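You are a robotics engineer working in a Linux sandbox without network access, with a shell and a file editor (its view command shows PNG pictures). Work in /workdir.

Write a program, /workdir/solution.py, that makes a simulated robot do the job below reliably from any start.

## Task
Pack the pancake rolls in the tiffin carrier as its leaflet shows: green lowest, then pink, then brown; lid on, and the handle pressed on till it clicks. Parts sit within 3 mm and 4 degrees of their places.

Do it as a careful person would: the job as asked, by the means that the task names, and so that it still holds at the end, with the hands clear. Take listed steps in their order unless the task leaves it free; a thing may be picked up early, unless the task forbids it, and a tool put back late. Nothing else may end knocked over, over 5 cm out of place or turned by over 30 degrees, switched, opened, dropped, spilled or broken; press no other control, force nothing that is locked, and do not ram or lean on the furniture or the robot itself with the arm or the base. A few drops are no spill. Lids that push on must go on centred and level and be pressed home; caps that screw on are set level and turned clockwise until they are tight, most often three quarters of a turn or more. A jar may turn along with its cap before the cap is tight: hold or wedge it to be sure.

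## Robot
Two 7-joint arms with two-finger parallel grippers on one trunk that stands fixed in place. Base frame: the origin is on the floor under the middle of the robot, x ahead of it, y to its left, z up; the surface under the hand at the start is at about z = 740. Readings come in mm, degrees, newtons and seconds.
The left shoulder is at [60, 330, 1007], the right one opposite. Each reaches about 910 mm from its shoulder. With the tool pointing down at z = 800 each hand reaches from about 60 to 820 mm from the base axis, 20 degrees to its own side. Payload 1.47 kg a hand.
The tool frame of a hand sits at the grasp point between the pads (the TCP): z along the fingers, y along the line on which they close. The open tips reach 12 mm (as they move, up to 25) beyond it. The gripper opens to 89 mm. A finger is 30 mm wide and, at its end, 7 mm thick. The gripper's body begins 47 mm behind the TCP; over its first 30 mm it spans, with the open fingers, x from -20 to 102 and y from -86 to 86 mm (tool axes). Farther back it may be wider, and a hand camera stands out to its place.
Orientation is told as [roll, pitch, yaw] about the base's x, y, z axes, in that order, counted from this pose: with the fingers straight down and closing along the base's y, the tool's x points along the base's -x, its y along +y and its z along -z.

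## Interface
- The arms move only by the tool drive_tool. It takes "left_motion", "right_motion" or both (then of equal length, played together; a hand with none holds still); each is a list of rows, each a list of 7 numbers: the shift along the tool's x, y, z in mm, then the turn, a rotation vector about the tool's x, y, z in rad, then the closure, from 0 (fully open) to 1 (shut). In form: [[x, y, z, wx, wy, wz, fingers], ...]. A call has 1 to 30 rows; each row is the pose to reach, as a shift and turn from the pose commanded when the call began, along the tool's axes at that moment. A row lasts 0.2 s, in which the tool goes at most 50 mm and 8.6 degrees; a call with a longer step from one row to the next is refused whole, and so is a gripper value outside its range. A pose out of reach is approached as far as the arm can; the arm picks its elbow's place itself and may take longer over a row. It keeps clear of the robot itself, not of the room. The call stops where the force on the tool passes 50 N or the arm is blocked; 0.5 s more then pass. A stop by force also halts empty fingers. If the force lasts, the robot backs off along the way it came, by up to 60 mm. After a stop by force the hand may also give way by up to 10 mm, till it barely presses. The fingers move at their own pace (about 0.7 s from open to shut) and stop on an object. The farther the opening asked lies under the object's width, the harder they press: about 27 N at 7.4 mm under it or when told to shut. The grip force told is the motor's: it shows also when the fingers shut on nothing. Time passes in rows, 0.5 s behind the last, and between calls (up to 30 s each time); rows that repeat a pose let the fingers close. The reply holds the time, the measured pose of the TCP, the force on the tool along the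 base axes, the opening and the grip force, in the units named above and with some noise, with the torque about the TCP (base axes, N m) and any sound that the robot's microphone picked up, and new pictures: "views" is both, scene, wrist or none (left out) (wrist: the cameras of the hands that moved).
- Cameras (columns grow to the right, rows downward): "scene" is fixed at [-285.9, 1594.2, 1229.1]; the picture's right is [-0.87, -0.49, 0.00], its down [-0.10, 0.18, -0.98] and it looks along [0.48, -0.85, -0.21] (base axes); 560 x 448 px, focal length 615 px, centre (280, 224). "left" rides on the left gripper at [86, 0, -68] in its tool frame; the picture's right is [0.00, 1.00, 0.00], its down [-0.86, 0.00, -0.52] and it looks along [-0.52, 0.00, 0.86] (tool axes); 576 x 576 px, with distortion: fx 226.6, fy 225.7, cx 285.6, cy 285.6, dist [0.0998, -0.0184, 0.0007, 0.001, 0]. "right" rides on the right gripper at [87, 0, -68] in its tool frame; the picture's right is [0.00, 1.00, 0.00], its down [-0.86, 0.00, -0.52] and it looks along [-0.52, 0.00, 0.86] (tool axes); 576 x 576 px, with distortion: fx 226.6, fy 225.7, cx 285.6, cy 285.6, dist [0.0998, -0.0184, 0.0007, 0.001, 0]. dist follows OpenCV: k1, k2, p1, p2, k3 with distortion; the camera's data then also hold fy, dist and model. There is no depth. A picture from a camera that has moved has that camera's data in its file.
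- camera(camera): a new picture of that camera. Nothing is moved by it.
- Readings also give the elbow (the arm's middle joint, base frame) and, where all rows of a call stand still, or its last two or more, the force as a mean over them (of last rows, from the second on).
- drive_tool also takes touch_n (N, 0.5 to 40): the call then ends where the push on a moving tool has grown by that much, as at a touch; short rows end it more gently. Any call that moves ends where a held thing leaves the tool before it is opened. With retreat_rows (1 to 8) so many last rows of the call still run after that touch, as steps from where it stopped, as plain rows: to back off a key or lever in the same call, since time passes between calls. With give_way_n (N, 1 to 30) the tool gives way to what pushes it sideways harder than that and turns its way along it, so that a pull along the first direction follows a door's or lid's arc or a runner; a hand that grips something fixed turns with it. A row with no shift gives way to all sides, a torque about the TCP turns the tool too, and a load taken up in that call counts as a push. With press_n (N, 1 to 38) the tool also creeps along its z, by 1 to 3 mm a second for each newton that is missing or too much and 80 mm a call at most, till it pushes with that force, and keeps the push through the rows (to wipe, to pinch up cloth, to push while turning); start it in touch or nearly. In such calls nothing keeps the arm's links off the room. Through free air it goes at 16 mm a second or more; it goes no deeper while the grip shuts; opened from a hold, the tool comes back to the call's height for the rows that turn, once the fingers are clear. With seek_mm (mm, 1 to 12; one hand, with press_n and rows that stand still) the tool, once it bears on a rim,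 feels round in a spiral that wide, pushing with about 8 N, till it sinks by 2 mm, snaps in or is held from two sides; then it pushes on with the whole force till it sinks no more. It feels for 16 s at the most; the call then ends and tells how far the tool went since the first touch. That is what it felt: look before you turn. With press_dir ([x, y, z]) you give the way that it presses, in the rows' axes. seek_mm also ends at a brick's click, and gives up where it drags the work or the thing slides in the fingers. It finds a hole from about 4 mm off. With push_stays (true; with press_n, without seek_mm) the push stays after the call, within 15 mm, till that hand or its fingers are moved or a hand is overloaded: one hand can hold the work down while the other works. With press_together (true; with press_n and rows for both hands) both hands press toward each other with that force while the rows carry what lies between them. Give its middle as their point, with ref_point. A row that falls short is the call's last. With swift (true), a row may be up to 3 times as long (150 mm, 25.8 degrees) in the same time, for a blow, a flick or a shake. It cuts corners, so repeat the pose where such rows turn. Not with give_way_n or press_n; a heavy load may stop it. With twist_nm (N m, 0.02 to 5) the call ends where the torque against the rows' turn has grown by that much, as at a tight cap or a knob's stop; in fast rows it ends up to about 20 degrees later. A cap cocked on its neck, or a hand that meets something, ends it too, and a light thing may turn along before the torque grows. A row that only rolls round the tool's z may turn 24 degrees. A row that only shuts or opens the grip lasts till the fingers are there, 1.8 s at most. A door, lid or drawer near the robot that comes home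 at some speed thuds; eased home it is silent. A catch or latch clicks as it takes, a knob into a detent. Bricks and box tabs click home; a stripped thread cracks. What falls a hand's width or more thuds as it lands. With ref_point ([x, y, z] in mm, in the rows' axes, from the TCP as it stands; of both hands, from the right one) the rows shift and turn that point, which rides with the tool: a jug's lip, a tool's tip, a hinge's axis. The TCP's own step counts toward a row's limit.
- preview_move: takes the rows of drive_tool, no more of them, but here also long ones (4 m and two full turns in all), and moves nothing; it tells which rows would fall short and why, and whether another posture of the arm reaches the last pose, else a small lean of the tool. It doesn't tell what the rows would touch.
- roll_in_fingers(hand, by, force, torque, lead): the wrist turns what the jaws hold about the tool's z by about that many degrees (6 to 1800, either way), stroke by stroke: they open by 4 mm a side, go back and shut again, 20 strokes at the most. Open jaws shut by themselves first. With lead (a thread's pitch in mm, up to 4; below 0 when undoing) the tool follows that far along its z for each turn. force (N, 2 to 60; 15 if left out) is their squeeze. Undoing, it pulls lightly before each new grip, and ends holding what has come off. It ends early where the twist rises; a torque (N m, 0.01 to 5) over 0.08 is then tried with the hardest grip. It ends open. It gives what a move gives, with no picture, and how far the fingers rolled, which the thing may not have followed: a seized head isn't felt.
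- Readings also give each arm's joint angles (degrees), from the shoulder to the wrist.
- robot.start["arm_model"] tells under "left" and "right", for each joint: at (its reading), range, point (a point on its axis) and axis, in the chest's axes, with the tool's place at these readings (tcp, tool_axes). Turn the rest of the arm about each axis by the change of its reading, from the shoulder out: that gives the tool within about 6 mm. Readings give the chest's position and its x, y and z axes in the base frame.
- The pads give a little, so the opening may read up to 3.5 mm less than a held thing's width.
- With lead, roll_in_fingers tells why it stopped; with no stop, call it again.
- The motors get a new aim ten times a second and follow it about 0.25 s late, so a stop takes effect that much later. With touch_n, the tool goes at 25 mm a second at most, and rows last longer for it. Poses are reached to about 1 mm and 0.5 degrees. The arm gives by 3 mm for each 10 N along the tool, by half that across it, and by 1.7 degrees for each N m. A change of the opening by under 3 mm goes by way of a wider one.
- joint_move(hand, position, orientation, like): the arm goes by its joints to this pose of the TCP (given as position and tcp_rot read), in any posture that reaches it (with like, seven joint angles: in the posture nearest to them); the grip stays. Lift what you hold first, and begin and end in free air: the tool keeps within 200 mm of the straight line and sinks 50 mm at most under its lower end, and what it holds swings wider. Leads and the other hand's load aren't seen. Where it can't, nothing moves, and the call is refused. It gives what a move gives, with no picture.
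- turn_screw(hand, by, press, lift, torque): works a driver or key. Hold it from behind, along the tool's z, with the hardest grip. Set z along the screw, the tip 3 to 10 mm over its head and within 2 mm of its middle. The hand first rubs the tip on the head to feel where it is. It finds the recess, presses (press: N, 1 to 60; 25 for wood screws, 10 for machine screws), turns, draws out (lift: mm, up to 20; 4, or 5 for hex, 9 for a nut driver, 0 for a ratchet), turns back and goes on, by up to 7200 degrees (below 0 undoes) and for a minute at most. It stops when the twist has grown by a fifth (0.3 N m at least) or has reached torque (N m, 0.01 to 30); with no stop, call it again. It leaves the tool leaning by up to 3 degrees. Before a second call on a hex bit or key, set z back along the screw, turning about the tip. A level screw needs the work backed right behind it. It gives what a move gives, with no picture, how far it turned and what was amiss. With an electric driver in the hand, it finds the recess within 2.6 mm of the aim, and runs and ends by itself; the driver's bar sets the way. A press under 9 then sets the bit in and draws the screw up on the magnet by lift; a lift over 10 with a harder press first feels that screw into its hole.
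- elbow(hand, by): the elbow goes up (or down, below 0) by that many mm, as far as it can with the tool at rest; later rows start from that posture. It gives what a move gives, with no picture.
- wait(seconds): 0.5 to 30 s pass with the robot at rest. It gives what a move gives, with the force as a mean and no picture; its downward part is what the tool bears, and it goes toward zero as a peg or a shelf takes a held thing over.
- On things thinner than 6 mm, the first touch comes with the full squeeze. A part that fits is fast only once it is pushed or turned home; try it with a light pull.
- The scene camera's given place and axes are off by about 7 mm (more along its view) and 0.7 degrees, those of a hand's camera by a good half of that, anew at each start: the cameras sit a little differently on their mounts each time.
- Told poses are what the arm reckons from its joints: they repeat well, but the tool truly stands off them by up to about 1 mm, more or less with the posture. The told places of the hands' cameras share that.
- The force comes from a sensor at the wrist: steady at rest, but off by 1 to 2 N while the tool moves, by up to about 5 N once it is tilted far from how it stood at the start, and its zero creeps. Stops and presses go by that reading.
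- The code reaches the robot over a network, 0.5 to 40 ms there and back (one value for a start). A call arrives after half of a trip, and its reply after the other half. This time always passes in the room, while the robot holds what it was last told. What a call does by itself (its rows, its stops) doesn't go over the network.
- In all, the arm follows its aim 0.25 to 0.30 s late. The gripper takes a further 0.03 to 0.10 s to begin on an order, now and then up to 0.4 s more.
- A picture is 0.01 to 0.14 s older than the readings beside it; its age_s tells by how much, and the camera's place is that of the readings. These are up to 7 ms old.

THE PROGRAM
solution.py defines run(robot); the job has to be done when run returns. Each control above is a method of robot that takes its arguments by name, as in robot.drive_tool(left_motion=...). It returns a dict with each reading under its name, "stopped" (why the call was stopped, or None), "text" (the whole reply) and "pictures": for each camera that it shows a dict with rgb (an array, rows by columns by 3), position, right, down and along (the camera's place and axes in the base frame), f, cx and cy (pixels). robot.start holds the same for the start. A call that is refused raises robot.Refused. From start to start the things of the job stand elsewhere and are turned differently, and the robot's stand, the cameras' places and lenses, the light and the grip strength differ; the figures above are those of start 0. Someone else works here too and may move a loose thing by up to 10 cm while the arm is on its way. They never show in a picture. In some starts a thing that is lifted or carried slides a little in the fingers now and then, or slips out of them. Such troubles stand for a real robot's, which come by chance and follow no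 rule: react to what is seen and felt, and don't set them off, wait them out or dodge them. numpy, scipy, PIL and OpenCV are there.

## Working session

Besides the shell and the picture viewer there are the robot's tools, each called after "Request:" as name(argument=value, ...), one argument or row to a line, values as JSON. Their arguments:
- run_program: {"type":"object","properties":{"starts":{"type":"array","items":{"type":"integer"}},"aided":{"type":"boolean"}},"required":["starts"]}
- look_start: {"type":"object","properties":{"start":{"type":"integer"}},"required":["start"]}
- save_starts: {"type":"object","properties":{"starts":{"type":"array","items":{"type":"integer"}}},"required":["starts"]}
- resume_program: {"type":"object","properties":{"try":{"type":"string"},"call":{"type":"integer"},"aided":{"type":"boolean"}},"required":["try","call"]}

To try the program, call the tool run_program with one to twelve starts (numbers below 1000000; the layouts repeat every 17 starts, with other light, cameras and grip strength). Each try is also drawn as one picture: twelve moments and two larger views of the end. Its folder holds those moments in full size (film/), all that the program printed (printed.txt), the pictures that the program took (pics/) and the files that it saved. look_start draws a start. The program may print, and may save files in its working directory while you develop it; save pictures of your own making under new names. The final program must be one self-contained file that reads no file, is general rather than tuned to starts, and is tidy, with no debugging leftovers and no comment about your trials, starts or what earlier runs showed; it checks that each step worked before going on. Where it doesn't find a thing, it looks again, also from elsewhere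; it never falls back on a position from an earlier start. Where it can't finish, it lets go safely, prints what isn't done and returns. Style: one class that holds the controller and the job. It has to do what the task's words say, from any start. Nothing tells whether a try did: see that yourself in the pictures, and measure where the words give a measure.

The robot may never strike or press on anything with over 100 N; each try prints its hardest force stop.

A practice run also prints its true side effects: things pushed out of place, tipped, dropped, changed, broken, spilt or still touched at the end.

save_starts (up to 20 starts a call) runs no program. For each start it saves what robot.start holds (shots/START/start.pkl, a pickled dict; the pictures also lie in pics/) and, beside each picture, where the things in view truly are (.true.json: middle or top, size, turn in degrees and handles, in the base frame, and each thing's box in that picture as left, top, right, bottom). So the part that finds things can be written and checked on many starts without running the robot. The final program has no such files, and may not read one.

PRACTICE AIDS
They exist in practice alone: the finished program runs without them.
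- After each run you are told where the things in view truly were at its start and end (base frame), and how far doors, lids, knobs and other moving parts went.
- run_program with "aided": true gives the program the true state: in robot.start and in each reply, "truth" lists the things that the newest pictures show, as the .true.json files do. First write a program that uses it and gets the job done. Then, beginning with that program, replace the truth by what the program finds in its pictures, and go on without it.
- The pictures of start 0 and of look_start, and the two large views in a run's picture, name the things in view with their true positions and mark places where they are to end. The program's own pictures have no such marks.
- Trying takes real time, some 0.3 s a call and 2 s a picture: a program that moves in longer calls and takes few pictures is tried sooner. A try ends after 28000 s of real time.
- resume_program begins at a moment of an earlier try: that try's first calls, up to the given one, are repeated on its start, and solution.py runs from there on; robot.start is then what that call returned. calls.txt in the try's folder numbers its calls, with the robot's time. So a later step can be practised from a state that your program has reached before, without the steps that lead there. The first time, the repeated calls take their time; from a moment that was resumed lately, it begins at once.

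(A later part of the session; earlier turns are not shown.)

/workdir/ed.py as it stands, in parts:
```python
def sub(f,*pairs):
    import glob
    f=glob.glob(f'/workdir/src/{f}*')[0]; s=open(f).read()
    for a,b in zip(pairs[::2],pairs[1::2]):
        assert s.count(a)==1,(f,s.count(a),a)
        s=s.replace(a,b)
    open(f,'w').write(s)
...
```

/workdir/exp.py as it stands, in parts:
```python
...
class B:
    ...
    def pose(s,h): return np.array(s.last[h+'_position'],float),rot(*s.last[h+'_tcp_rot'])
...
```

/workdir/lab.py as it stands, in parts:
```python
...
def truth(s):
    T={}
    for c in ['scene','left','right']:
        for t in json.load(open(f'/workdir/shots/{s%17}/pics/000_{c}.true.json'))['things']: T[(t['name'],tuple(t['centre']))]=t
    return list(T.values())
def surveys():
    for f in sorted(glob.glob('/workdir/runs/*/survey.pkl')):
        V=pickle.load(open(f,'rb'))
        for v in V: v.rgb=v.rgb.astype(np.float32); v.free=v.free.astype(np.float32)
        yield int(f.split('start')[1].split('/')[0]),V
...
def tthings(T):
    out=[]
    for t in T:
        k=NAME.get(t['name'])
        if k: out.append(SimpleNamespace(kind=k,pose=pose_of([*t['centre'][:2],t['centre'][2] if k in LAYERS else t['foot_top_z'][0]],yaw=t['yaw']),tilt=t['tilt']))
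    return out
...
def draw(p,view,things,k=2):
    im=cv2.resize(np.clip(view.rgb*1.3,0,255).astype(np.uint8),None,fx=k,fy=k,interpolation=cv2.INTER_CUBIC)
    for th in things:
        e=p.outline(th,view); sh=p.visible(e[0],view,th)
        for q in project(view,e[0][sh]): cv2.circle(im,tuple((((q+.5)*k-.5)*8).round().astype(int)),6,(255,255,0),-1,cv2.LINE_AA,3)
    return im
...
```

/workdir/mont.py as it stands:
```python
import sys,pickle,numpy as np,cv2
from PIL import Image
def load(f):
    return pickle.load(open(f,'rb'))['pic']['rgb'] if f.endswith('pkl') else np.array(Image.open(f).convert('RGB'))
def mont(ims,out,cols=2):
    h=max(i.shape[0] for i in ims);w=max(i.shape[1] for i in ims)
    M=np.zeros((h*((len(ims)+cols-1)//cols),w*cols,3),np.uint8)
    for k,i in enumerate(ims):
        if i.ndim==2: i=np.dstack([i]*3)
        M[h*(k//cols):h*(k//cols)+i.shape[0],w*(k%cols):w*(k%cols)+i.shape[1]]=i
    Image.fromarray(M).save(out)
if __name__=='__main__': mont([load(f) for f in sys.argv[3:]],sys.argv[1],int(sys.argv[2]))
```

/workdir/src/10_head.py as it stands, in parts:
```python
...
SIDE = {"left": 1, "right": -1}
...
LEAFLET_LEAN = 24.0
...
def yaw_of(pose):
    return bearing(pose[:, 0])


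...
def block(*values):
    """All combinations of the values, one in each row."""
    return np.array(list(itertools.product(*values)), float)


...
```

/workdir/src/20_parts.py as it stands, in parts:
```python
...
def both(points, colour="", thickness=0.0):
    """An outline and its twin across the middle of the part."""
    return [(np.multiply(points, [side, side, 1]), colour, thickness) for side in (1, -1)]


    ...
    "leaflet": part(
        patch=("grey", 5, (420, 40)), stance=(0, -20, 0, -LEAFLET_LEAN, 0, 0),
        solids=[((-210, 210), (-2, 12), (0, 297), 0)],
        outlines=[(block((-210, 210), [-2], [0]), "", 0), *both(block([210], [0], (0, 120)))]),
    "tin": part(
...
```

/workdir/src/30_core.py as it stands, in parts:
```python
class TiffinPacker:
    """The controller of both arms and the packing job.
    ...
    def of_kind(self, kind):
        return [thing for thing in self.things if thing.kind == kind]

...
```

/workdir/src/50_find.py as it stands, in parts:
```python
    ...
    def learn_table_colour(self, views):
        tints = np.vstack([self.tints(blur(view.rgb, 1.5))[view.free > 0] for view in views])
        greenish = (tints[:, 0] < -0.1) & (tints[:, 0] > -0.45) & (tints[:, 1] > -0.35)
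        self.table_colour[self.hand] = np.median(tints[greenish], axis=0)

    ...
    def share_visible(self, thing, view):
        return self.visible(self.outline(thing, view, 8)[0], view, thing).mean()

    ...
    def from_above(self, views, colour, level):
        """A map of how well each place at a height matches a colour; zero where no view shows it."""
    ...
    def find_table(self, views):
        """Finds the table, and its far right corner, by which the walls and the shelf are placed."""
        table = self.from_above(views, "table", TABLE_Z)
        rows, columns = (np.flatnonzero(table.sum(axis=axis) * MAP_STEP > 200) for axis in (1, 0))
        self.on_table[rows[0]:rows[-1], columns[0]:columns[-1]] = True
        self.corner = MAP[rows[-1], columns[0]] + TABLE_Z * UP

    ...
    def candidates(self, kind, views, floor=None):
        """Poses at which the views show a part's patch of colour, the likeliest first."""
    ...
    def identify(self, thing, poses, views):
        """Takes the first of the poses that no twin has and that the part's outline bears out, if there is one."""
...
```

```bash
cd /workdir && cat src/70_handle.py src/80_job.py
```

```text
    # ---------------------------------------------------------------- choosing grips

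    def seats(self, kind, bed=0):
        """The poses in which a part sits right on the top of the carrier."""
        top = self.stack[-1].pose
        if kind in LAYERS:
            return [top @ pose_of([BED_PITCH * bed, 0, TIN_FLOOR + ROLL_MIDDLE], yaw=yaw) for yaw in (90, -90)]
        if kind == "lid":
            return [top @ pose_of((TIN_HEIGHT - LID_PLUG) * UP, yaw=yaw) for yaw in range(0, 360, 45)]
        height = POST_HEIGHT - SOCKET_DEPTH if kind == "handle" else BASE_HEIGHT + TIN_HEIGHT * (len(self.stack) - 1)
        return [upright(self.frame.pose) @ pose_of(height * UP, yaw=yaw) for yaw in (0, 180)]

    def way_down(self, kind, seat):
        """A part's pose before it goes down to its seat, and where it is let go."""
        inward = (self.stack[-1].pose[:3, 3] - seat[:3, 3]) * [1, 1, 0]
        if norm(inward) > POST_RADIUS:
            return shifted(seat, 50 * UP), shifted(seat, 2 * UP)
        if kind in LAYERS:
            return shifted(seat, 50 * UP + 0.28 * inward), shifted(seat, 10 * UP + 0.03 * inward)
        return shifted(seat, (self.frame.pose[2, 3] + POST_HEIGHT + 14 - seat[2, 3]) * UP), seat

    def difficulty(self, hand, tools, opening, thing, room_wanted):
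        """How tight and how strained it is for a hand to pass these poses; infinite if it cannot."""
        strain = max(self.strain(tool, hand) for tool in tools)
        if strain > 1:
            return np.inf
        points = self.hand_points(tools, hand, opening)
        points[:, 2] = points[:, 2].clip(self.floor_under(tools[0][:3, 3]) + 5)
        room = self.room_for(points, thing)
        return np.inf if room < 0.1 else strain ** 2 + 4 * np.exp(-room / room_wanted)

    def taking(self, thing, hand, grip):
        tool = thing.pose @ grip
        tools = [tool, backed_off(tool, 20), backed_off(tool, HOVER), shifted(tool, HOVER * UP)]
        return self.difficulty(hand, tools, self.opening_for(thing), thing, 2.0)

    def opening_for(self, thing):
        """How wide the fingers go round a part: only just wide enough where it lies in the carrier."""
        return PARTS[thing.kind].openings[3 if self.in_carrier(thing) else 0]

    def in_carrier(self, thing):
        return thing.pose is not None and norm((thing.pose - self.frame.pose)[:2, 3]) < POST_RADIUS

    def setting(self, thing, hand, grip, seats):
        """The difficulty of the easiest of the seats, and that seat's index."""
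        costs = []
        for seat in seats:
            above, down = (pose @ grip for pose in self.way_down(thing.kind, seat))
            tools = [down, shifted(down, (above - down)[:3, 3] / 3), above]
            costs.append(self.difficulty(hand, tools, np.mean(PARTS[thing.kind].openings[2:]), thing, 1.5))
        return min(costs), int(np.argmin(costs))

    def best_grip(self, thing, seats, cramped=False):
        """The cost, hand and grip of the easiest way to take a part to one of the seats."""
        takes = sorted(((awkward + self.taking(thing, hand, grip), hand, grip)
                        for hand in SIDE for grip, awkward in grips(thing.kind, cramped)), key=lambda take: take[0])
        best = (np.inf, None, None)
        for cost, hand, grip in takes:
            if cost >= best[0]:
                break
            cost += self.setting(thing, hand, grip, seats)[0]
            if cost < best[0]:
                best = (cost, hand, grip)
        return best

    def free_seats(self, thing):
        """Poses on the roomiest spot of the table that both hands reach."""
        def room(place):
            points = place + np.vstack([ring(radius, 9, 24) for radius in (0, 35, 70, 105, 140)])
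            return min(distance_to(other, points).clip(None, 25).mean() for other in self.others(thing))

        place = max(block(range(380, 561, 30), range(-180, 181, 30), [TABLE_Z]),
                    key=lambda place: room(place) - norm(place[:2] - [470, 0]) / 100)
        return [pose_of(place, yaw=yaw_of(self.frame.pose) + yaw) @ PARTS[thing.kind].stance
                for yaw in (90, -90, 45, -45, 135, -135, 0, 180)]

    # ---------------------------------------------------------------- taking and setting down

    def pick_up(self, thing, hand, grip):
        """Takes a part, after a last look at it from right above."""
        _, holding, width, _ = PARTS[thing.kind].openings
        self.work_with(hand)
        self.opening[hand] = self.opening_for(thing)
        self.travel(backed_off(thing.pose @ grip, HOVER))
        believed, above = thing.pose, self.tool
        if not self.confirm(thing, [self.look()], searches=(18, 12, 8, 5, 3, 2)):
            self.search(thing)
        if gap(believed, thing.pose)[0] > 10 or gap(above, self.tool)[0] > 5:
            raise RuntimeError(f"the {thing.kind} has been moved")
        self.settle(thing)
        tool = thing.pose @ grip
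        if self.move(backed_off(tool, 35), tool, step=5, touch_n=4) and gap(self.tool, tool)[0] > 3:
            self.move(above)
            raise RuntimeError(f"the fingers met something beside the {thing.kind}")
        if abs(self.set_opening(holding) - width) > 3.5:
            self.set_opening(self.opening_for(thing))
            self.move(above)
            raise RuntimeError(f"the fingers missed the {thing.kind}")
        self.load, self.in_hand = thing, inv(grip)
        self.move(self.way_down(thing.kind, thing.pose)[0] @ grip, step=12)

    def settle(self, thing):
        """Puts a part that was measured to lie about flat on the table or a tray exactly so."""
        rest = self.floor_under(thing.pose[:3, 3]) + PARTS[thing.kind].stance[2, 3]
        if abs(thing.pose[2, 3] - rest) < 2.5 and tilt_of(thing.pose) < 1:
            thing.pose = pose_of(np.r_[thing.pose[:2, 3], rest], yaw=yaw_of(thing.pose))

    def carry(self, *poses, **options):
        """Moves the load straight through poses of its own, and tells why it stopped short, if it did."""
        return self.move(*(pose @ inv(self.in_hand) for pose in poses), **options)

    def let_go(self):
        """Opens the fingers just enough, and draws them back along themselves."""
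        load, self.load = self.load, None
        self.set_opening(PARTS[load.kind].openings[3])
        self.move(backed_off(self.tool, 40), step=10)

    def seat_for_load(self, seats):
        cost, index = self.setting(self.load, self.hand, inv(self.in_hand), seats)
        return seats[index] if cost < np.inf else None

    def put_aside(self):
        """Sets the load down on a free spot of the table."""
        seats = self.free_seats(self.load)
        seat = next((seat for seat in seats if self.seat_for_load([seat]) is not None), None)
        if seat is None:
            raise RuntimeError(f"there is no room for the {self.load.kind}")
        above, down = self.way_down(self.load.kind, seat)
        self.travel(above @ inv(self.in_hand))
        self.carry(shifted(down, 8 * UP), step=5, touch_n=3) or self.carry(seat, step=1.5, touch_n=2)
        self.let_go()

    def bring_over(self, bed=0):
        """Brings the load over its seat, looks at both once more, and gives the seat."""
        def nearest_seat():
            return min(self.seats(kind, bed), key=lambda pose: gap(pose, seat)[1])

        kind = self.load.kind
        self.check_load(self.look())
        seat = self.seat_for_load(self.seats(kind, bed))
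        if seat is None:
            self.put_aside()
            raise RuntimeError(f"the {kind} needs another grip")
        views = []
        if kind not in LAYERS:
            views = self.locate_carrier(seat[:3, :3] @ self.in_hand[:3, :3].T)
        self.travel(self.way_down(kind, nearest_seat())[0] @ inv(self.in_hand))
        view = self.look()
        self.check_load(view)
        if not self.follow_carrier([view, *views]):
            self.locate_carrier()
            raise RuntimeError("the carrier did not show where it was")
        return nearest_seat()

    def lay_roll(self, bed):
        seat = self.bring_over(bed)
        above, down = self.way_down(self.load.kind, seat)
        fingers = apply(down @ inv(self.in_hand), hand_shape(round(PARTS[self.load.kind].openings[3])).points)
        fingers = fingers[fingers[:, 2] < seat[2, 3] + 11]
        sink = next((sink for sink in np.arange(9.5, 0, -0.5)
                     if distance_to(self.stack[-1], fingers - sink * UP).min(initial=9) > 0.4), 0)
        down = shifted(down, -sink * UP)
        if self.carry(above, down, step=4, touch_n=2) and gap(self.load.pose, down)[0] > 4:
            self.carry(above, step=10)
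            raise RuntimeError("the roll met something on its way into the tin")
        self.let_go()

    def thread_tin(self):
        """Lowers a tin with its lugs over the posts. A lug that lands on a post shows by the torque."""
        seat = self.bring_over()
        tips = (self.frame.pose[2, 3] + POST_HEIGHT - LUG_HEIGHT - seat[2, 3]) * UP
        above = self.way_down("tin", seat)[0]
        if not self.carry(above, shifted(seat, tips + 6 * UP), step=5, touch_n=3):
            for slide in (0, 1.5, -1.5, 3, -3):
                aim = seat @ pose_of([slide, 0, 0])
                if not self.carry(shifted(aim, tips + 5 * UP), shifted(aim, tips - 14 * UP), step=2, touch_n=3):
                    self.carry(shifted(aim, 7 * UP), step=5, touch_n=4) or self.carry(shifted(aim, -3 * UP), step=1.5, touch_n=3)
                    break
                self.carry(shifted(aim, tips + 5 * UP), step=5)
        if self.load.pose[2, 3] > seat[2, 3] + 3:
            self.carry(above, step=10)
            raise RuntimeError("the tin did not go down the posts")
        self.let_go()

    def set_lid(self):
        seat = self.bring_over()
        above = self.way_down("lid", seat)[0]
        self.carry(above, shifted(seat, 10 * UP), step=5, touch_n=3) or self.carry(shifted(seat, -5 * UP), step=1.5, touch_n=6)
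        if self.load.pose[2, 3] > seat[2, 3] + 3:
            self.carry(above, step=10)
            raise RuntimeError("the lid did not go home")
        self.let_go()

    def press_handle(self):
        """Presses the handle's sockets onto the posts till they click."""
        seat = self.bring_over()
        above = self.way_down("handle", seat)[0]
        self.sounds.clear()
        for slide in (0, 1.5, -1.5, 3, -3):
            aim = seat @ pose_of([slide, 0, 0])
            self.carry(shifted(aim, (SOCKET_DEPTH + 5) * UP), step=5, touch_n=4)
            self.carry(shifted(aim, -2 * UP), step=1.5, touch_n=4)
            if self.load.pose[2, 3] < seat[2, 3] + SOCKET_DEPTH - 7:
                self.carry(shifted(aim, -8 * UP), step=1, touch_n=15)
                break
            self.carry(shifted(aim, (SOCKET_DEPTH + 5) * UP), step=5)
        if not self.sounds:
            self.carry(above, step=2, touch_n=5)
            raise RuntimeError("the handle did not click")
        self.let_go()

    # ---------------------------------------------------------------- the job

    def loose(self, kind):
        """The parts of a kind that are not packed yet, all with known places."""
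        things = [thing for thing in self.of_kind(kind) if not among(thing, self.stack + self.packed_rolls)]
        for thing in things:
            if thing.pose is None:
                self.search(thing)
        return things

    def move_aside(self, thing):
        """Lays a part on a free spot, from where it is easier to take."""
        seats = self.free_seats(thing)
        cost, hand, grip = self.best_grip(thing, seats, cramped=True)
        if cost == np.inf:
            raise LookupError(f"no hand can take the {thing.kind}")
        self.pick_up(thing, hand, grip)
        self.check_load(self.look())
        self.put_aside()

    def fetch(self, thing, plan):
        """Picks a part up as planned. Where no grip would get it to its seat, it is laid elsewhere first."""
        cost, hand, grip = plan
        if cost == np.inf:
            self.move_aside(thing)
            raise RuntimeError(f"the {thing.kind} needed another grip")
        self.pick_up(thing, hand, grip)

    def hemmed_in(self):
        """A loose part that would be hard to take once all the tins are stacked beside it, if there is one."""
        def ease(thing):
            return min(awkward + self.taking(thing, hand, grip) for hand in SIDE for grip, awkward in grips(thing.kind))

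        near = [thing for thing in self.others() if thing.kind in (*LAYERS, "handle")
                and POST_RADIUS < gap(thing.pose, self.frame.pose)[0] < 220]
        self.things += [SimpleNamespace(kind="tin", pose=shifted(self.frame.pose, (BASE_HEIGHT + TIN_HEIGHT * level) * UP))
                        for level in range(3)]
        hard = next((thing for thing in near if ease(thing) > 4), None)
        del self.things[-3:]
        return hard

    def misfit(self, thing, seats):
        """How far a part is off the nearest of the seats, as a share of what the task allows."""
        distance, angle = min((gap(thing.pose, seat) for seat in seats), key=sum)
        return max(distance / 3, (tilt_of(thing.pose) if thing.kind == "lid" else angle) / 4)

    def add_part(self, kind):
        """One attempt at putting a tin, the lid or the handle on. Tells whether it is seen to be on."""
        if not self.load:
            views = self.locate_carrier()
            thing = min(self.loose(kind), key=lambda thing: (not self.in_carrier(thing), norm(thing.pose[:2, 3])))
            if self.in_carrier(thing) and self.confirm(thing, views, freedom=LOOSE) and self.misfit(thing, self.seats(kind)) < 1.3:
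                self.stack.append(thing)
                return True
            if kind == "tin" and (neighbour := self.hemmed_in()):
                self.move_aside(neighbour)
                return False
            self.fetch(thing, self.best_grip(thing, self.seats(kind)))
        {"tin": self.thread_tin, "lid": self.set_lid, "handle": self.press_handle}[kind]()
        return False

    def add_rolls(self, colour):
        """One attempt at laying a roll in the top tin. Tells whether all three are seen to lie right."""
        if not self.load:
            views = self.locate_carrier()
            rolls, beds = self.loose(colour), [-1, 1, 0]
            for roll in [roll for roll in rolls if self.in_carrier(roll)]:
                if not self.confirm(roll, views):
                    self.search(roll)
                for bed in beds:
                    if self.misfit(roll, self.seats(colour, bed)) < 0.85:
                        beds.remove(bed)
                        rolls = [other for other in rolls if other is not roll]
            if not beds:
                self.packed_rolls += self.of_kind(colour)
                return True
            plans = {(index, bed): self.best_grip(roll, self.seats(colour, bed))
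                     for index, roll in enumerate(rolls) for bed in beds}
            order = min(itertools.permutations(range(len(rolls))),
                        key=lambda order: sum(min(plans[pair][0], 30) for pair in zip(order, beds)))
            self.bed = beds[0]
            self.fetch(rolls[order[0]], plans[order[0], beds[0]])
        self.lay_roll(self.bed)
        return False

    def complete(self, kind):
        """Repeats attempts at one step of the leaflet till it is seen to be done."""
        for _ in range(16 if kind in LAYERS else 9):
            try:
                if self.add_rolls(kind) if kind in LAYERS else self.add_part(kind):
                    return
            except RuntimeError as mishap:
                print(f"Once more: {mishap}.")
        raise LookupError("too many attempts went wrong")

    def pack(self):
        steps = [kind for colour in LAYERS for kind in ("tin", colour)] + ["lid", "handle"]
        try:
            self.survey()
            while steps:
                self.complete(steps[0])
                steps.pop(0)
            print("The carrier is packed.")
        except (RuntimeError, LookupError, self.robot.Refused) as reason:
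            print(f"Not done: {', '.join(steps)} ({reason}).")
        self.park()


def run(robot):
    TiffinPacker(robot).pack()
```

```bash
cd /workdir && cat dev.py extra.py ed.py
```

```text
# ---- development hooks
import pickle, time, traceback, builtins, os
np.set_printoptions(precision=1, suppress=True, linewidth=200)
_N={'carrier frame':'frame','enamel tin':'tin','enamel lid':'lid','carrier handle':'handle','green pancake roll':'green','pink pancake roll':'pink','brown pancake roll':'brown'}
_LOG=open('log.txt','w'); _REC=[]; _SUM=[]
def _log(*a): print(*a,file=_LOG,flush=True)
class _Robot:
    def __init__(s,r): s.r=r; s.start=r.start; s.Refused=r.Refused; s.n=0; s.truth=[]; s.ey=0; s.t=0
    def __getattr__(s,name):
        def call(**k):
            s.n+=1; d=getattr(s.r,name)(**k); s.t=d.get('time',s.t)
            if name=='camera': s.truth=d.get('truth') or []; return d
            h=k.get('hand') or ('left' if 'left_motion' in k else 'right'); s.ey=min(s.ey,d['right_elbow'][1])
            ex=[l[:110] for l in d['text'].splitlines() if not l.startswith(('left_','right_','left joints','right joints','chest','time','truth'))]
            _log('     #%d t%.0f %s %s'%(s.n,s.t,name[:5],h[0]),len(k.get(h+'_motion',[])),{a:b for a,b in k.items() if 'motion' not in a and a!='hand'} or '',np.array(d[h+'_position']),np.array(d[h+'_tcp_rot']),'F',np.array(d[h+'_ft_force']),'w',d[h+'_grip_width'],d[h+'_grip_force'],'J',np.array(d[h+'_joint angles']).astype(int),ex or '')
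            return d
        return call
def _err(p,th):
    c=[t for t in p.robot.truth if _N.get(t['name'])==th.kind]
    if not c or th.pose is None: return ''
    mid=apply(th.pose,[0,0,{'tin':22.5,'lid':18,'handle':34.3,'frame':90}.get(th.kind,0)])
    t=min(c,key=lambda t:norm(t['centre']-mid))
    return 'err %s yaw %.1f tilt %.1f/%s'%(mid-t['centre'],0 if th.kind=='lid' else wrap(yaw_of(th.pose)-t['yaw'],180),tilt_of(th.pose),t['tilt'])
def _state(p):
    T=p.robot.truth; f=[t for t in T if t['name']=='carrier frame']
    if not f: return ''
    F=pose_of([*f[0]['centre'][:2],0],yaw=f[0]['yaw'])
    return 'frame %s %d '%(f[0]['centre'][:2],f[0]['yaw'])+' '.join('%s(%.1f,%.1f,%d|%d,%d)'%(_N[t['name']][:2],*apply(inv(F),t['centre']),0 if 'lid' in t['name'] else wrap(t['yaw']-f[0]['yaw'],90),t['tilt']) for t in sorted(T,key=lambda t:t['centre'][2]) if t['name'] in _N and t is not f[0] and norm(apply(inv(F),t['centre'])[:2])<75)
class Dev(TiffinPacker):
    def look(p):
        v=super().look(); v.n=p.robot.n
        _REC.append(dict(view=SimpleNamespace(**{k:x for k,x in vars(v).items() if k not in('rgb','free')}),truth=p.robot.truth,things=[(t.kind,t.pose) for t in p.things],load=next((i for i,t in enumerate(p.things) if t is p.load),None),mount=p.mount,colour=p.table_colour,corner=p.corner))
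        _log('   #%d LOOK'%v.n,_state(p)); return v
    def fit(p,th,views,*a,**k):
        b=th.pose; r=super().fit(th,views,*a,**k)
        _log('   fit',th.kind,[v.n for v in views],'sup %.2f'%r,th.pose[:3,3],'%.1f'%yaw_of(th.pose),'moved %.1f %.1f'%gap(b,th.pose),_err(p,th) if views[0].n==_REC[-1]['view'].n else ''); return r
    def misfit(p,th,seats):
        r=super().misfit(th,seats)
        if r<5: _log('   misfit',th.kind,'%.2f'%r,apply(inv(p.stack[-1].pose),th.pose[:3,3]))
        return r
def _trace(name):
    f=getattr(TiffinPacker,name)
    def g(p,*a,**k):
        _log('>',name,*[getattr(x,'kind',x if isinstance(x,(str,int,float)) else '') for x in a],p.coordinates(a[0].pose@a[2],a[1]) if name=='pick_up' else '')
        try: return f(p,*a,**k)
        except Exception as e:
            if not hasattr(e,'seen'): e.seen=1; _log('!!',name,repr(e)); _SUM.append('#%d %s'%(p.robot.n,str(e)[:70]))
            raise
    setattr(Dev,name,g)
for _n in 'survey complete add_part add_rolls pick_up search locate_carrier check_load put_aside lay_roll thread_tin set_lid press_handle let_go move_aside stand_up'.split():
    if hasattr(TiffinPacker,_n): _trace(_n)
def run(robot):
    p=Dev(_Robot(robot)); t0=time.process_time()
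    try:
        p.pack()
        if 'extra' in globals(): extra(p)
    except Exception: _log(traceback.format_exc()); print(traceback.format_exc()[-600:])
    p.robot.camera(camera='scene'); _log('END',_state(p),_SUM,'calls',p.robot.n,'pics',len(_REC),'t',p.robot.t,'cpu %.0f'%(time.process_time()-t0),'elbow',p.robot.ey)
    pickle.dump(_REC,open('rec.pkl','wb'))
def extra(p):
    p.work_with('left')
    for pos,az,t in (([560,250,1050],0,60),([620,200,1130],-20,70),([560,120,960],-10,60)):
        p.move(pose_of(pos,attitude(az,0,t))); p.look()
    p.park()
def sub(f,*pairs):
    import glob
    f=glob.glob(f'/workdir/src/{f}*')[0]; s=open(f).read()
    for a,b in zip(pairs[::2],pairs[1::2]):
        assert s.count(a)==1,(f,s.count(a),a)
        s=s.replace(a,b)
    open(f,'w').write(s)
def meth(f,name,new):
    import glob,re
    f=glob.glob(f'/workdir/src/{f}*')[0]; s=open(f).read()
    m=re.search(r'(    @\w+\n)?    def '+name+r'\(.*?(?=\n    def |\n    @|\n    # ---|\n\ndef |\Z)',s,re.S); assert m,name
    open(f,'w').write(s[:m.start()]+new.lstrip('\n')+s[m.end()+(0 if new else 1):])
```

```bash
cd /workdir && export OMP_NUM_THREADS=1 OPENBLAS_NUM_THREADS=1 && cat src/*.py dev.py extra.py > solution.py && python -c "import ast;ast.parse(open('solution.py').read())" && cat lab.py t1.py && time python t1.py 0 7
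```

```text
import glob,pickle,json,sys
from mont import mont,load
exec(''.join(open(f).read() for f in sorted(glob.glob('/workdir/src/*.py'))))
np.set_printoptions(precision=2,suppress=True,linewidth=170)
def truth(s):
    T={}
    for c in ['scene','left','right']:
        for t in json.load(open(f'/workdir/shots/{s%17}/pics/000_{c}.true.json'))['things']: T[(t['name'],tuple(t['centre']))]=t
    return list(T.values())
def surveys():
    for f in sorted(glob.glob('/workdir/runs/*/survey.pkl')):
        V=pickle.load(open(f,'rb'))
        for v in V: v.rgb=v.rgb.astype(np.float32); v.free=v.free.astype(np.float32)
        yield int(f.split('start')[1].split('/')[0]),V
def startviews(s):
    d=pickle.load(open(f'/workdir/shots/{s}/start.pkl','rb')); out=[]
    p=TiffinPacker(SimpleNamespace(start=d,camera=lambda camera:d))
    for p.hand in SIDE: out.append(p.look())
    return out
NAME={'carrier frame':'frame','enamel tin':'tin','enamel lid':'lid','carrier handle':'handle','green pancake roll':'green','pink pancake roll':'pink','brown pancake roll':'brown','white parts tray':'white tray','red parts tray':'red tray','carrier leaflet':'leaflet'}
def tthings(T):
    out=[]
    for t in T:
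        k=NAME.get(t['name'])
        if k: out.append(SimpleNamespace(kind=k,pose=pose_of([*t['centre'][:2],t['centre'][2] if k in LAYERS else t['foot_top_z'][0]],yaw=t['yaw']),tilt=t['tilt']))
    return out
def err(th,TT):
    c=[t for t in TT if t.kind==th.kind]
    if not c: return np.full(4,np.nan)
    t=min(c,key=lambda t:norm(t.pose[:3,3]-th.pose[:3,3]))
    return np.r_[th.pose[:3,3]-t.pose[:3,3],0 if th.kind=='lid' else wrap(yaw_of(th.pose)-yaw_of(t.pose),180)]
def draw(p,view,things,k=2):
    im=cv2.resize(np.clip(view.rgb*1.3,0,255).astype(np.uint8),None,fx=k,fy=k,interpolation=cv2.INTER_CUBIC)
    for th in things:
        e=p.outline(th,view); sh=p.visible(e[0],view,th)
        for q in project(view,e[0][sh]): cv2.circle(im,tuple((((q+.5)*k-.5)*8).round().astype(int)),6,(255,255,0),-1,cv2.LINE_AA,3)
    return im
def packer0():
    s,V=next(surveys()); p=TiffinPacker(SimpleNamespace(start=None))
    for p.hand in SIDE:
        vs=[v for v in V if v.hand==p.hand]; p.learn_table_colour(vs); p.mount[p.hand]=inv(vs[0].told)@vs[0].camera
    return p
def oldview(p,f,hand):
    d=pickle.load(open('/workdir/runs/'+f+'.pkl','rb')); p.hand=hand
    p.state={hand+'_position':d['pose'][0],hand+'_tcp_rot':Rotation.from_matrix(d['pose'][1]@FINGERS_DOWN).as_euler('xyz',degrees=True),hand+'_grip_width':d.get('w') or 89}
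    p.robot=SimpleNamespace(camera=lambda camera:{'pictures':{hand:d['pic']},**p.state,'text':''})
    v=p.look(); v.truth=tthings(d['truth'] or []); return v
def rect(v,pose,ua,va,ur,vr,k=5,w=0):
    U,W=np.meshgrid(np.arange(ur[0],ur[1],1/k),np.arange(vr[1],vr[0],-1/k))
    P=np.full(U.shape+(3,),float(w)); P[...,ua]=U; P[...,va]=W
    px=project(v,apply(pose,P)).astype(np.float32)
    im=np.clip(cv2.remap(v.rgb,px,None,cv2.INTER_CUBIC),0,255).astype(np.uint8)
    for u in range(-200,200,10):
        for q in range(-200,200,10):
            cv2.circle(im,(int((u-ur[0])*k),int((vr[1]-q)*k)),2 if u%50==0 or q%50==0 else 1,(0,0,255) if u and q else (255,255,0),-1)
    return im
from lab import *
import time
for s,V in surveys():
    if str(s) not in sys.argv[1:]: continue
    p=TiffinPacker(SimpleNamespace(start=None)); TT=tthings(truth(s))
    for p.hand in SIDE: p.learn_table_colour([v for v in V if v.hand==p.hand])
    t0=time.time();p.find_table(V); print('start',s,p.corner)
    f0=p.fit; sups=[]
    def fit(*a,**k): r=f0(*a,**k); sups.append(round(float(r),2)); return r
    p.fit=fit
    for kind in PARTS:
        poses=p.candidates(kind,V)
        for n in range(PARTS[kind].count):
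            th=SimpleNamespace(kind=kind,pose=None); p.things.append(th); sups.clear()
            ok=p.identify(th,poses,V)
            e=err(th,TT) if ok else None
            if not ok or not (abs(e)<2.5).all() or sups[-1]<.65: print('  ',kind,sups,ok and th.pose[:3,3],ok and round(yaw_of(th.pose),1),e)
    print(time.time()-t0)
    mont([draw(p,V[i],p.others()) for i in (2,8)],f'/tmp/s{s}.png',2)
start 0 [ 995. -530.  740.]
   red tray [0.75] [630.47 370.81 738.77] -89.8 [nan nan nan nan]
   leaflet [] False False None
29.098106384277344
start 7 [1027.5 -480.   740. ]
   red tray [0.56] [681.04 419.74 738.55] -89.9 [nan nan nan nan]
   leaflet [] False False None
   tin [0.56, 0.64] [766.9  329.74 744.97] 45.2 [-0.1  -0.26  0.97  0.19]
   handle [0.71] [781.51 -79.23 743.3 ] -74.8 [-3.49 -2.23  3.3   1.2 ]
   pink [0.62] [ 364.19 -112.33  751.95] -54.6 [-0.81 -2.33 -0.05  0.4 ]
30.165584325790405
real	1m7.884s
user	1m2.723s
sys	0m2.086s
```

```bash
cd /workdir && export OMP_NUM_THREADS=1 OPENBLAS_NUM_THREADS=1 && cat > t2.py <<'E'
from lab import *
out=[]
for s,V in surveys():
    if str(s) not in sys.argv[1:]: continue
    p=TiffinPacker(SimpleNamespace(start=None)); TT=tthings(truth(s))
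    for p.hand in SIDE: p.learn_table_colour([v for v in V if v.hand==p.hand])
    p.find_table(V)
    m=p.from_above(V,'grey',747)*p.on_table
    print([t for t in truth(s) if 'leaflet' in t['name']])
    out.append((np.dstack([m,m,m])*255).astype(np.uint8)[::-1,::-1])
    out.append(V[2].rgb.astype(np.uint8))
mont(out,'/tmp/a.png',2)
E
python t2.py 0 7
```

```text
[]
[]
```

View /tmp/a.png

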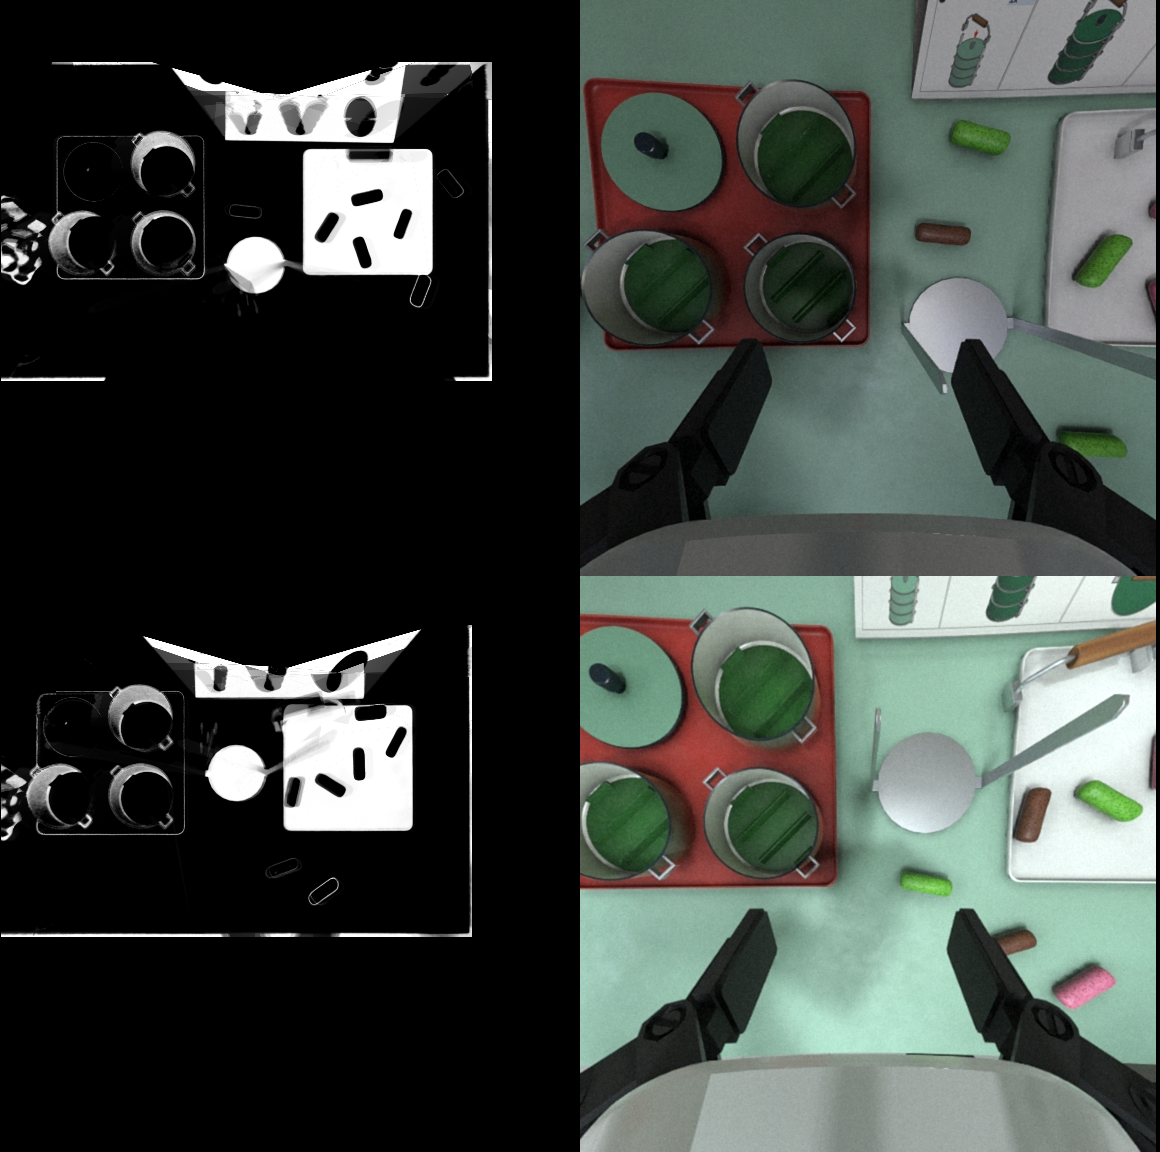

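```bash
cd /workdir && export OMP_NUM_THREADS=1 OPENBLAS_NUM_THREADS=1 && cat > t2.py <<'E'
from lab import *
out=[]
for s,V in surveys():
    if str(s) not in sys.argv[1:]: continue
    p=TiffinPacker(SimpleNamespace(start=None)); TT=tthings(truth(s))
    for p.hand in SIDE: p.learn_table_colour([v for v in V if v.hand==p.hand])
    p.find_table(V)
    for k in ('white tray',):
        p.identify(p.of_kind(k)[0],p.candidates(k,V),V)
    P=p.candidates('leaflet',V); th=p.of_kind('leaflet')[0]
    for q in P:
        th.pose=q; print(q[:3,3],yaw_of(q),np.array([p.share_visible(th,v) for v in V]))
E
python t2.py 0 7
```

```text
[795.  -77.5 740. ] -90.00000000000018 [0.12 0.   0.14 0.1  0.14 0.   0.   0.   0.   0.   0.   0.  ]
[ 792.5 -137.5  740. ] -90.00000000000018 [0.1  0.   0.14 0.14 0.14 0.   0.   0.   0.   0.   0.   0.  ]
[795. -10. 740.] -90.00000000000018 [0.15 0.   0.14 0.08 0.15 0.   0.17 0.   0.13 0.   0.   0.  ]
[883.   -29.45 740.  ] -77.14285714285734 [0.09 0.   0.1  0.03 0.1  0.   0.   0.   0.   0.   0.   0.  ]
[883.    44.45 740.  ] -102.857142857143 [0.   0.   0.   0.   0.   0.   0.11 0.   0.08 0.02 0.08 0.  ]
[ 792.5 -197.5  740. ] -90.00000000000018 [0.07 0.   0.14 0.16 0.14 0.   0.   0.   0.   0.   0.   0.  ]
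[785.06 163.51 740.  ] -85.71428571428591 [0.   0.   0.   0.   0.   0.   0.08 0.   0.12 0.13 0.12 0.  ]
[842.5   0.  740. ] -90.00000000000018 [0.1  0.   0.09 0.01 0.03 0.   0.1  0.   0.07 0.   0.02 0.  ]
[ 925.89 -185.9   740.  ] -72.85714285714306 [0.01 0.   0.07 0.07 0.08 0.   0.   0.   0.   0.   0.   0.  ]
[842.5 -60.  740. ] -90.00000000000018 [0.09 0.   0.09 0.04 0.1  0.   0.   0.   0.   0.   0.   0.  ]
[895.68 117.68 740.  ] -105.00000000000014 [0.   0.   0.   0.   0.   0.   0.05 0.   0.07 0.05 0.07 0.  ]
[ 908.39 -128.4   740.  ] -72.85714285714306 [0.05 0.   0.09 0.07 0.1  0.   0.   0.   0.   0.   0.   0.  ]
[842.5  60.  740. ] -90.00000000000018 [0.   0.   0.   0.   0.   0.   0.07 0.   0.07 0.01 0.07 0.  ]
[925.68 227.68 740.  ] -105.00000000000014 [0.   0.   0.   0.   0.   0.   0.   0.   0.04 0.05 0.04 0.  ]
```

```bash
cd /workdir && export OMP_NUM_THREADS=1 OPENBLAS_NUM_THREADS=1 && python - <<'E'
from ed import *
sub('20','stance=(0, -20, 0, -LEAFLET_LEAN, 0, 0)','stance=(0, -15, 0, -LEAFLET_LEAN, 0, 0)','(-2, 12), (0, 297)','(-6, 6), (0, 297)',
 'outlines=[(block((-210, 210), [-2], [0]), "", 0), *both(block([210], [0], (0, 120)))]),',
 'outlines=[(block(x, [-6], z), "", 0) for x, z in (((-210, 210), [0]), ([-210], (0, 120)), ([210], (0, 120)))]),')
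E
cat >> t2.py <<'E'
    f0=p.fit
    def fit(*a,**k): r=f0(*a,**k); print(r); return r
    p.fit=fit
    print(p.identify(th,P,V),th.pose[:3,3],yaw_of(th.pose))
    out+=[draw(p,V[i],[th],1) for i in (2,4,8)]
mont(out,'/tmp/a.png',3)
E
sed -i 's/for q in P:/for q in P[:1]:/' t2.py; python t2.py 0 7 11
```

```text
[800.  -77.5 740. ] -90.00000000000018 [0.47 0.   0.6  0.92 0.53 0.   0.78 0.   0.83 0.84 0.79 0.  ]
0.8633073
True [804.77 -75.03 739.14] -91.16570693643567
[802.5 -67.5 740. ] -90.00000000000018 [0.49 0.   0.59 0.9  0.52 0.   0.75 0.   0.79 0.83 0.82 0.  ]
0.81310946
True [809.19 -67.06 738.19] -89.33330585109893
[847.5   0.  740. ] -90.00000000000018 [0.48 0.   0.67 0.82 0.71 0.   0.46 0.   0.62 0.76 0.64 0.  ]
0.6314333
True [856.6    0.2  738.81] -89.57287573113148
```

View /tmp/a.png

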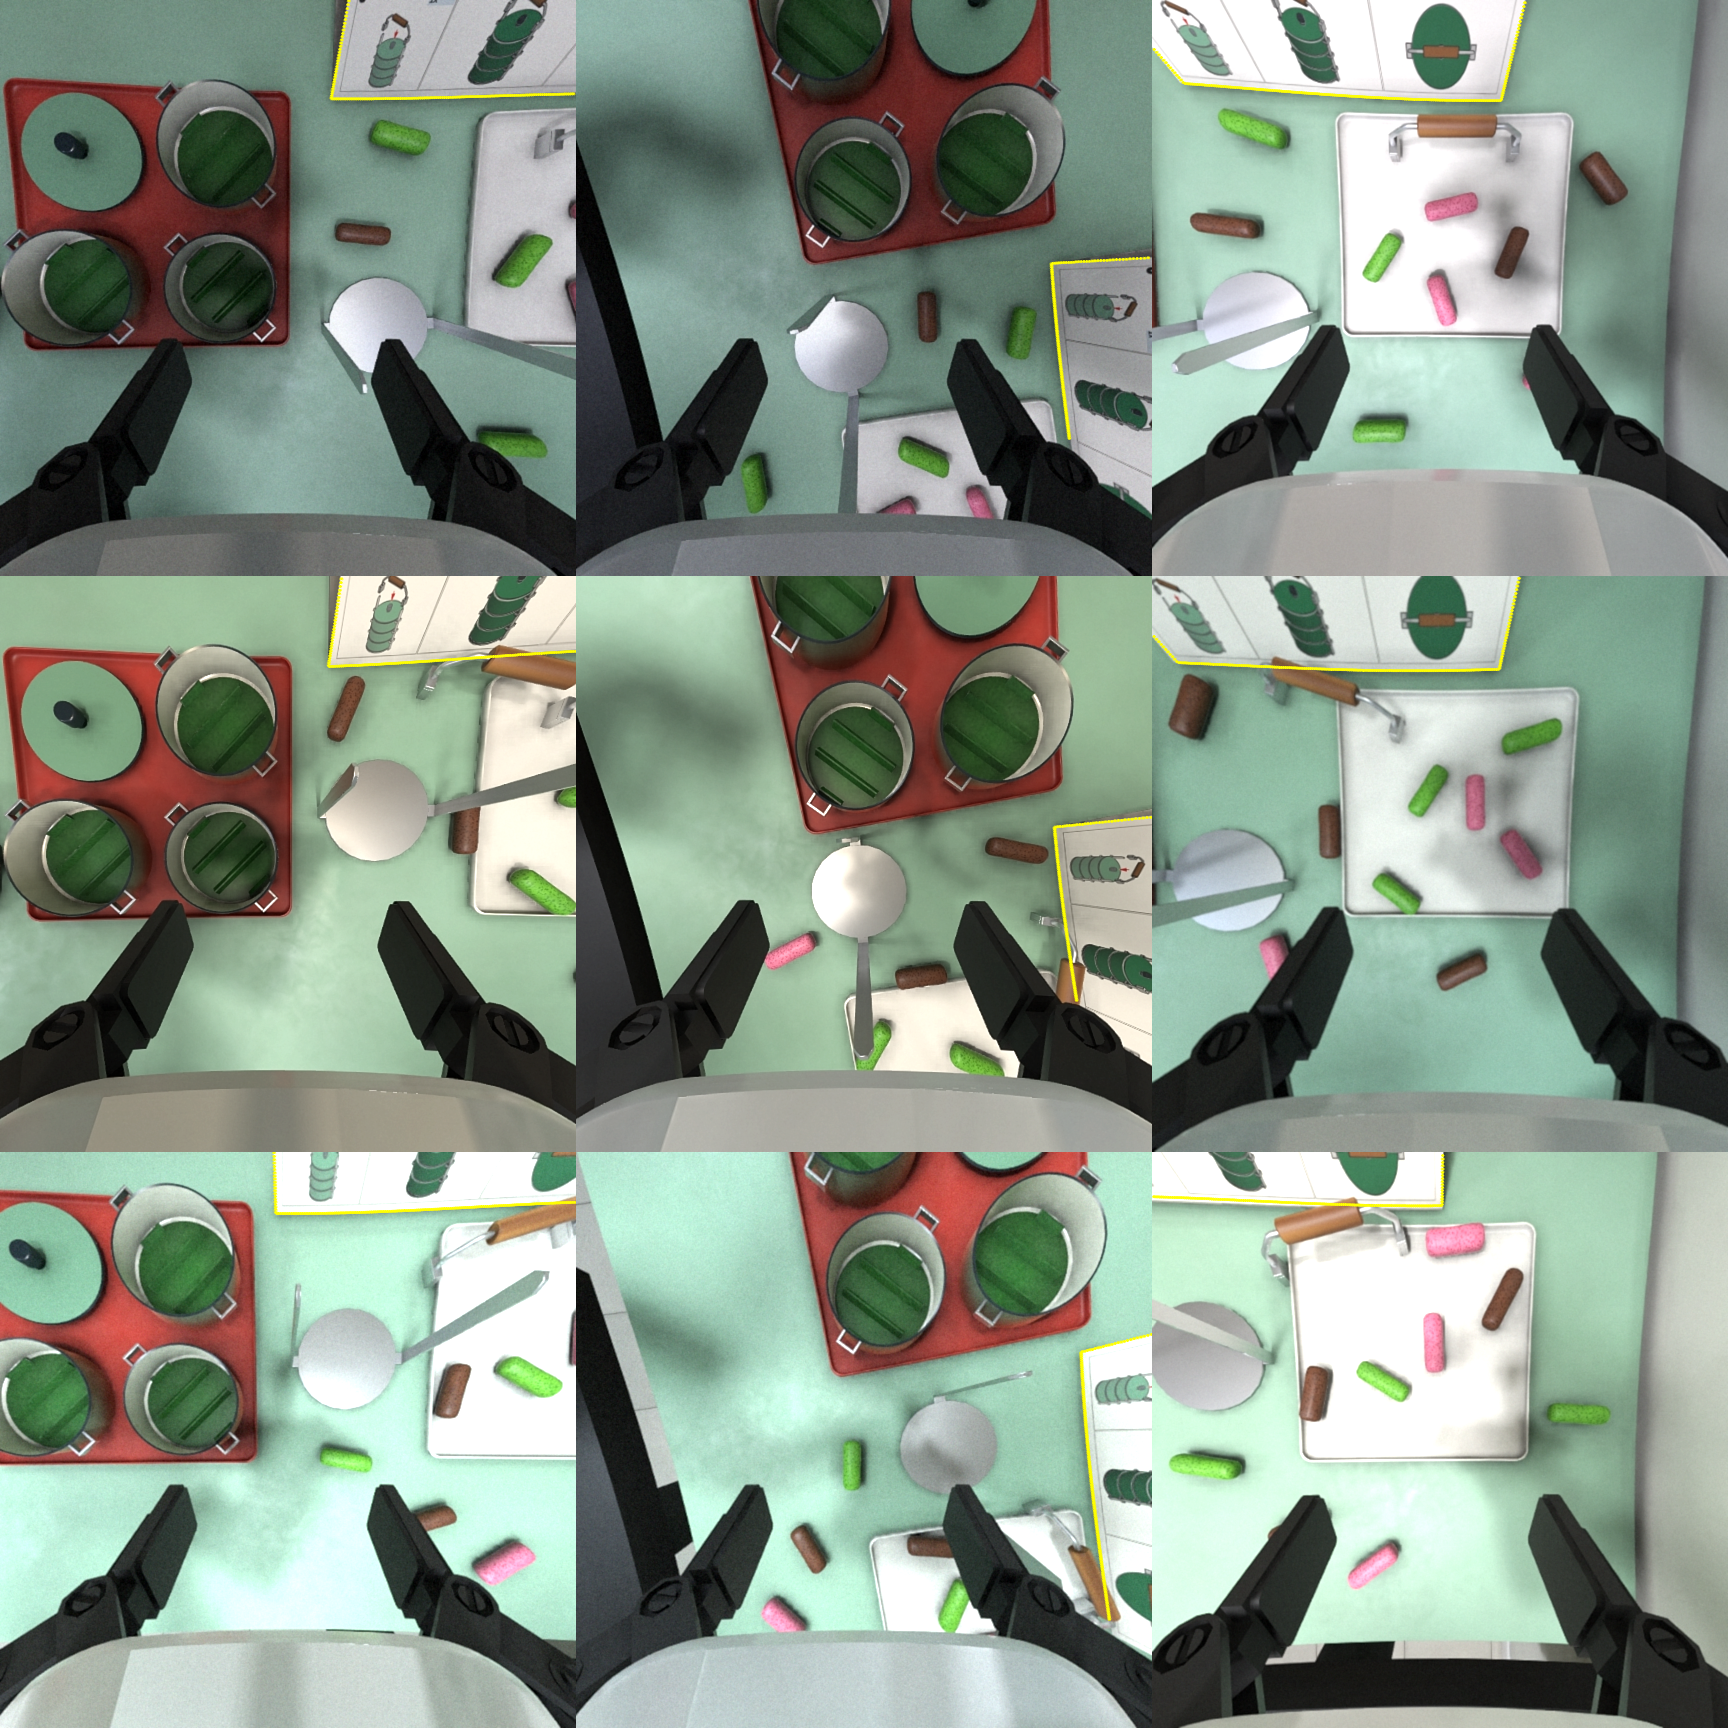

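```bash
cd /workdir && cat src/*.py dev.py extra.py > solution.py
```

```text
(no output)
```

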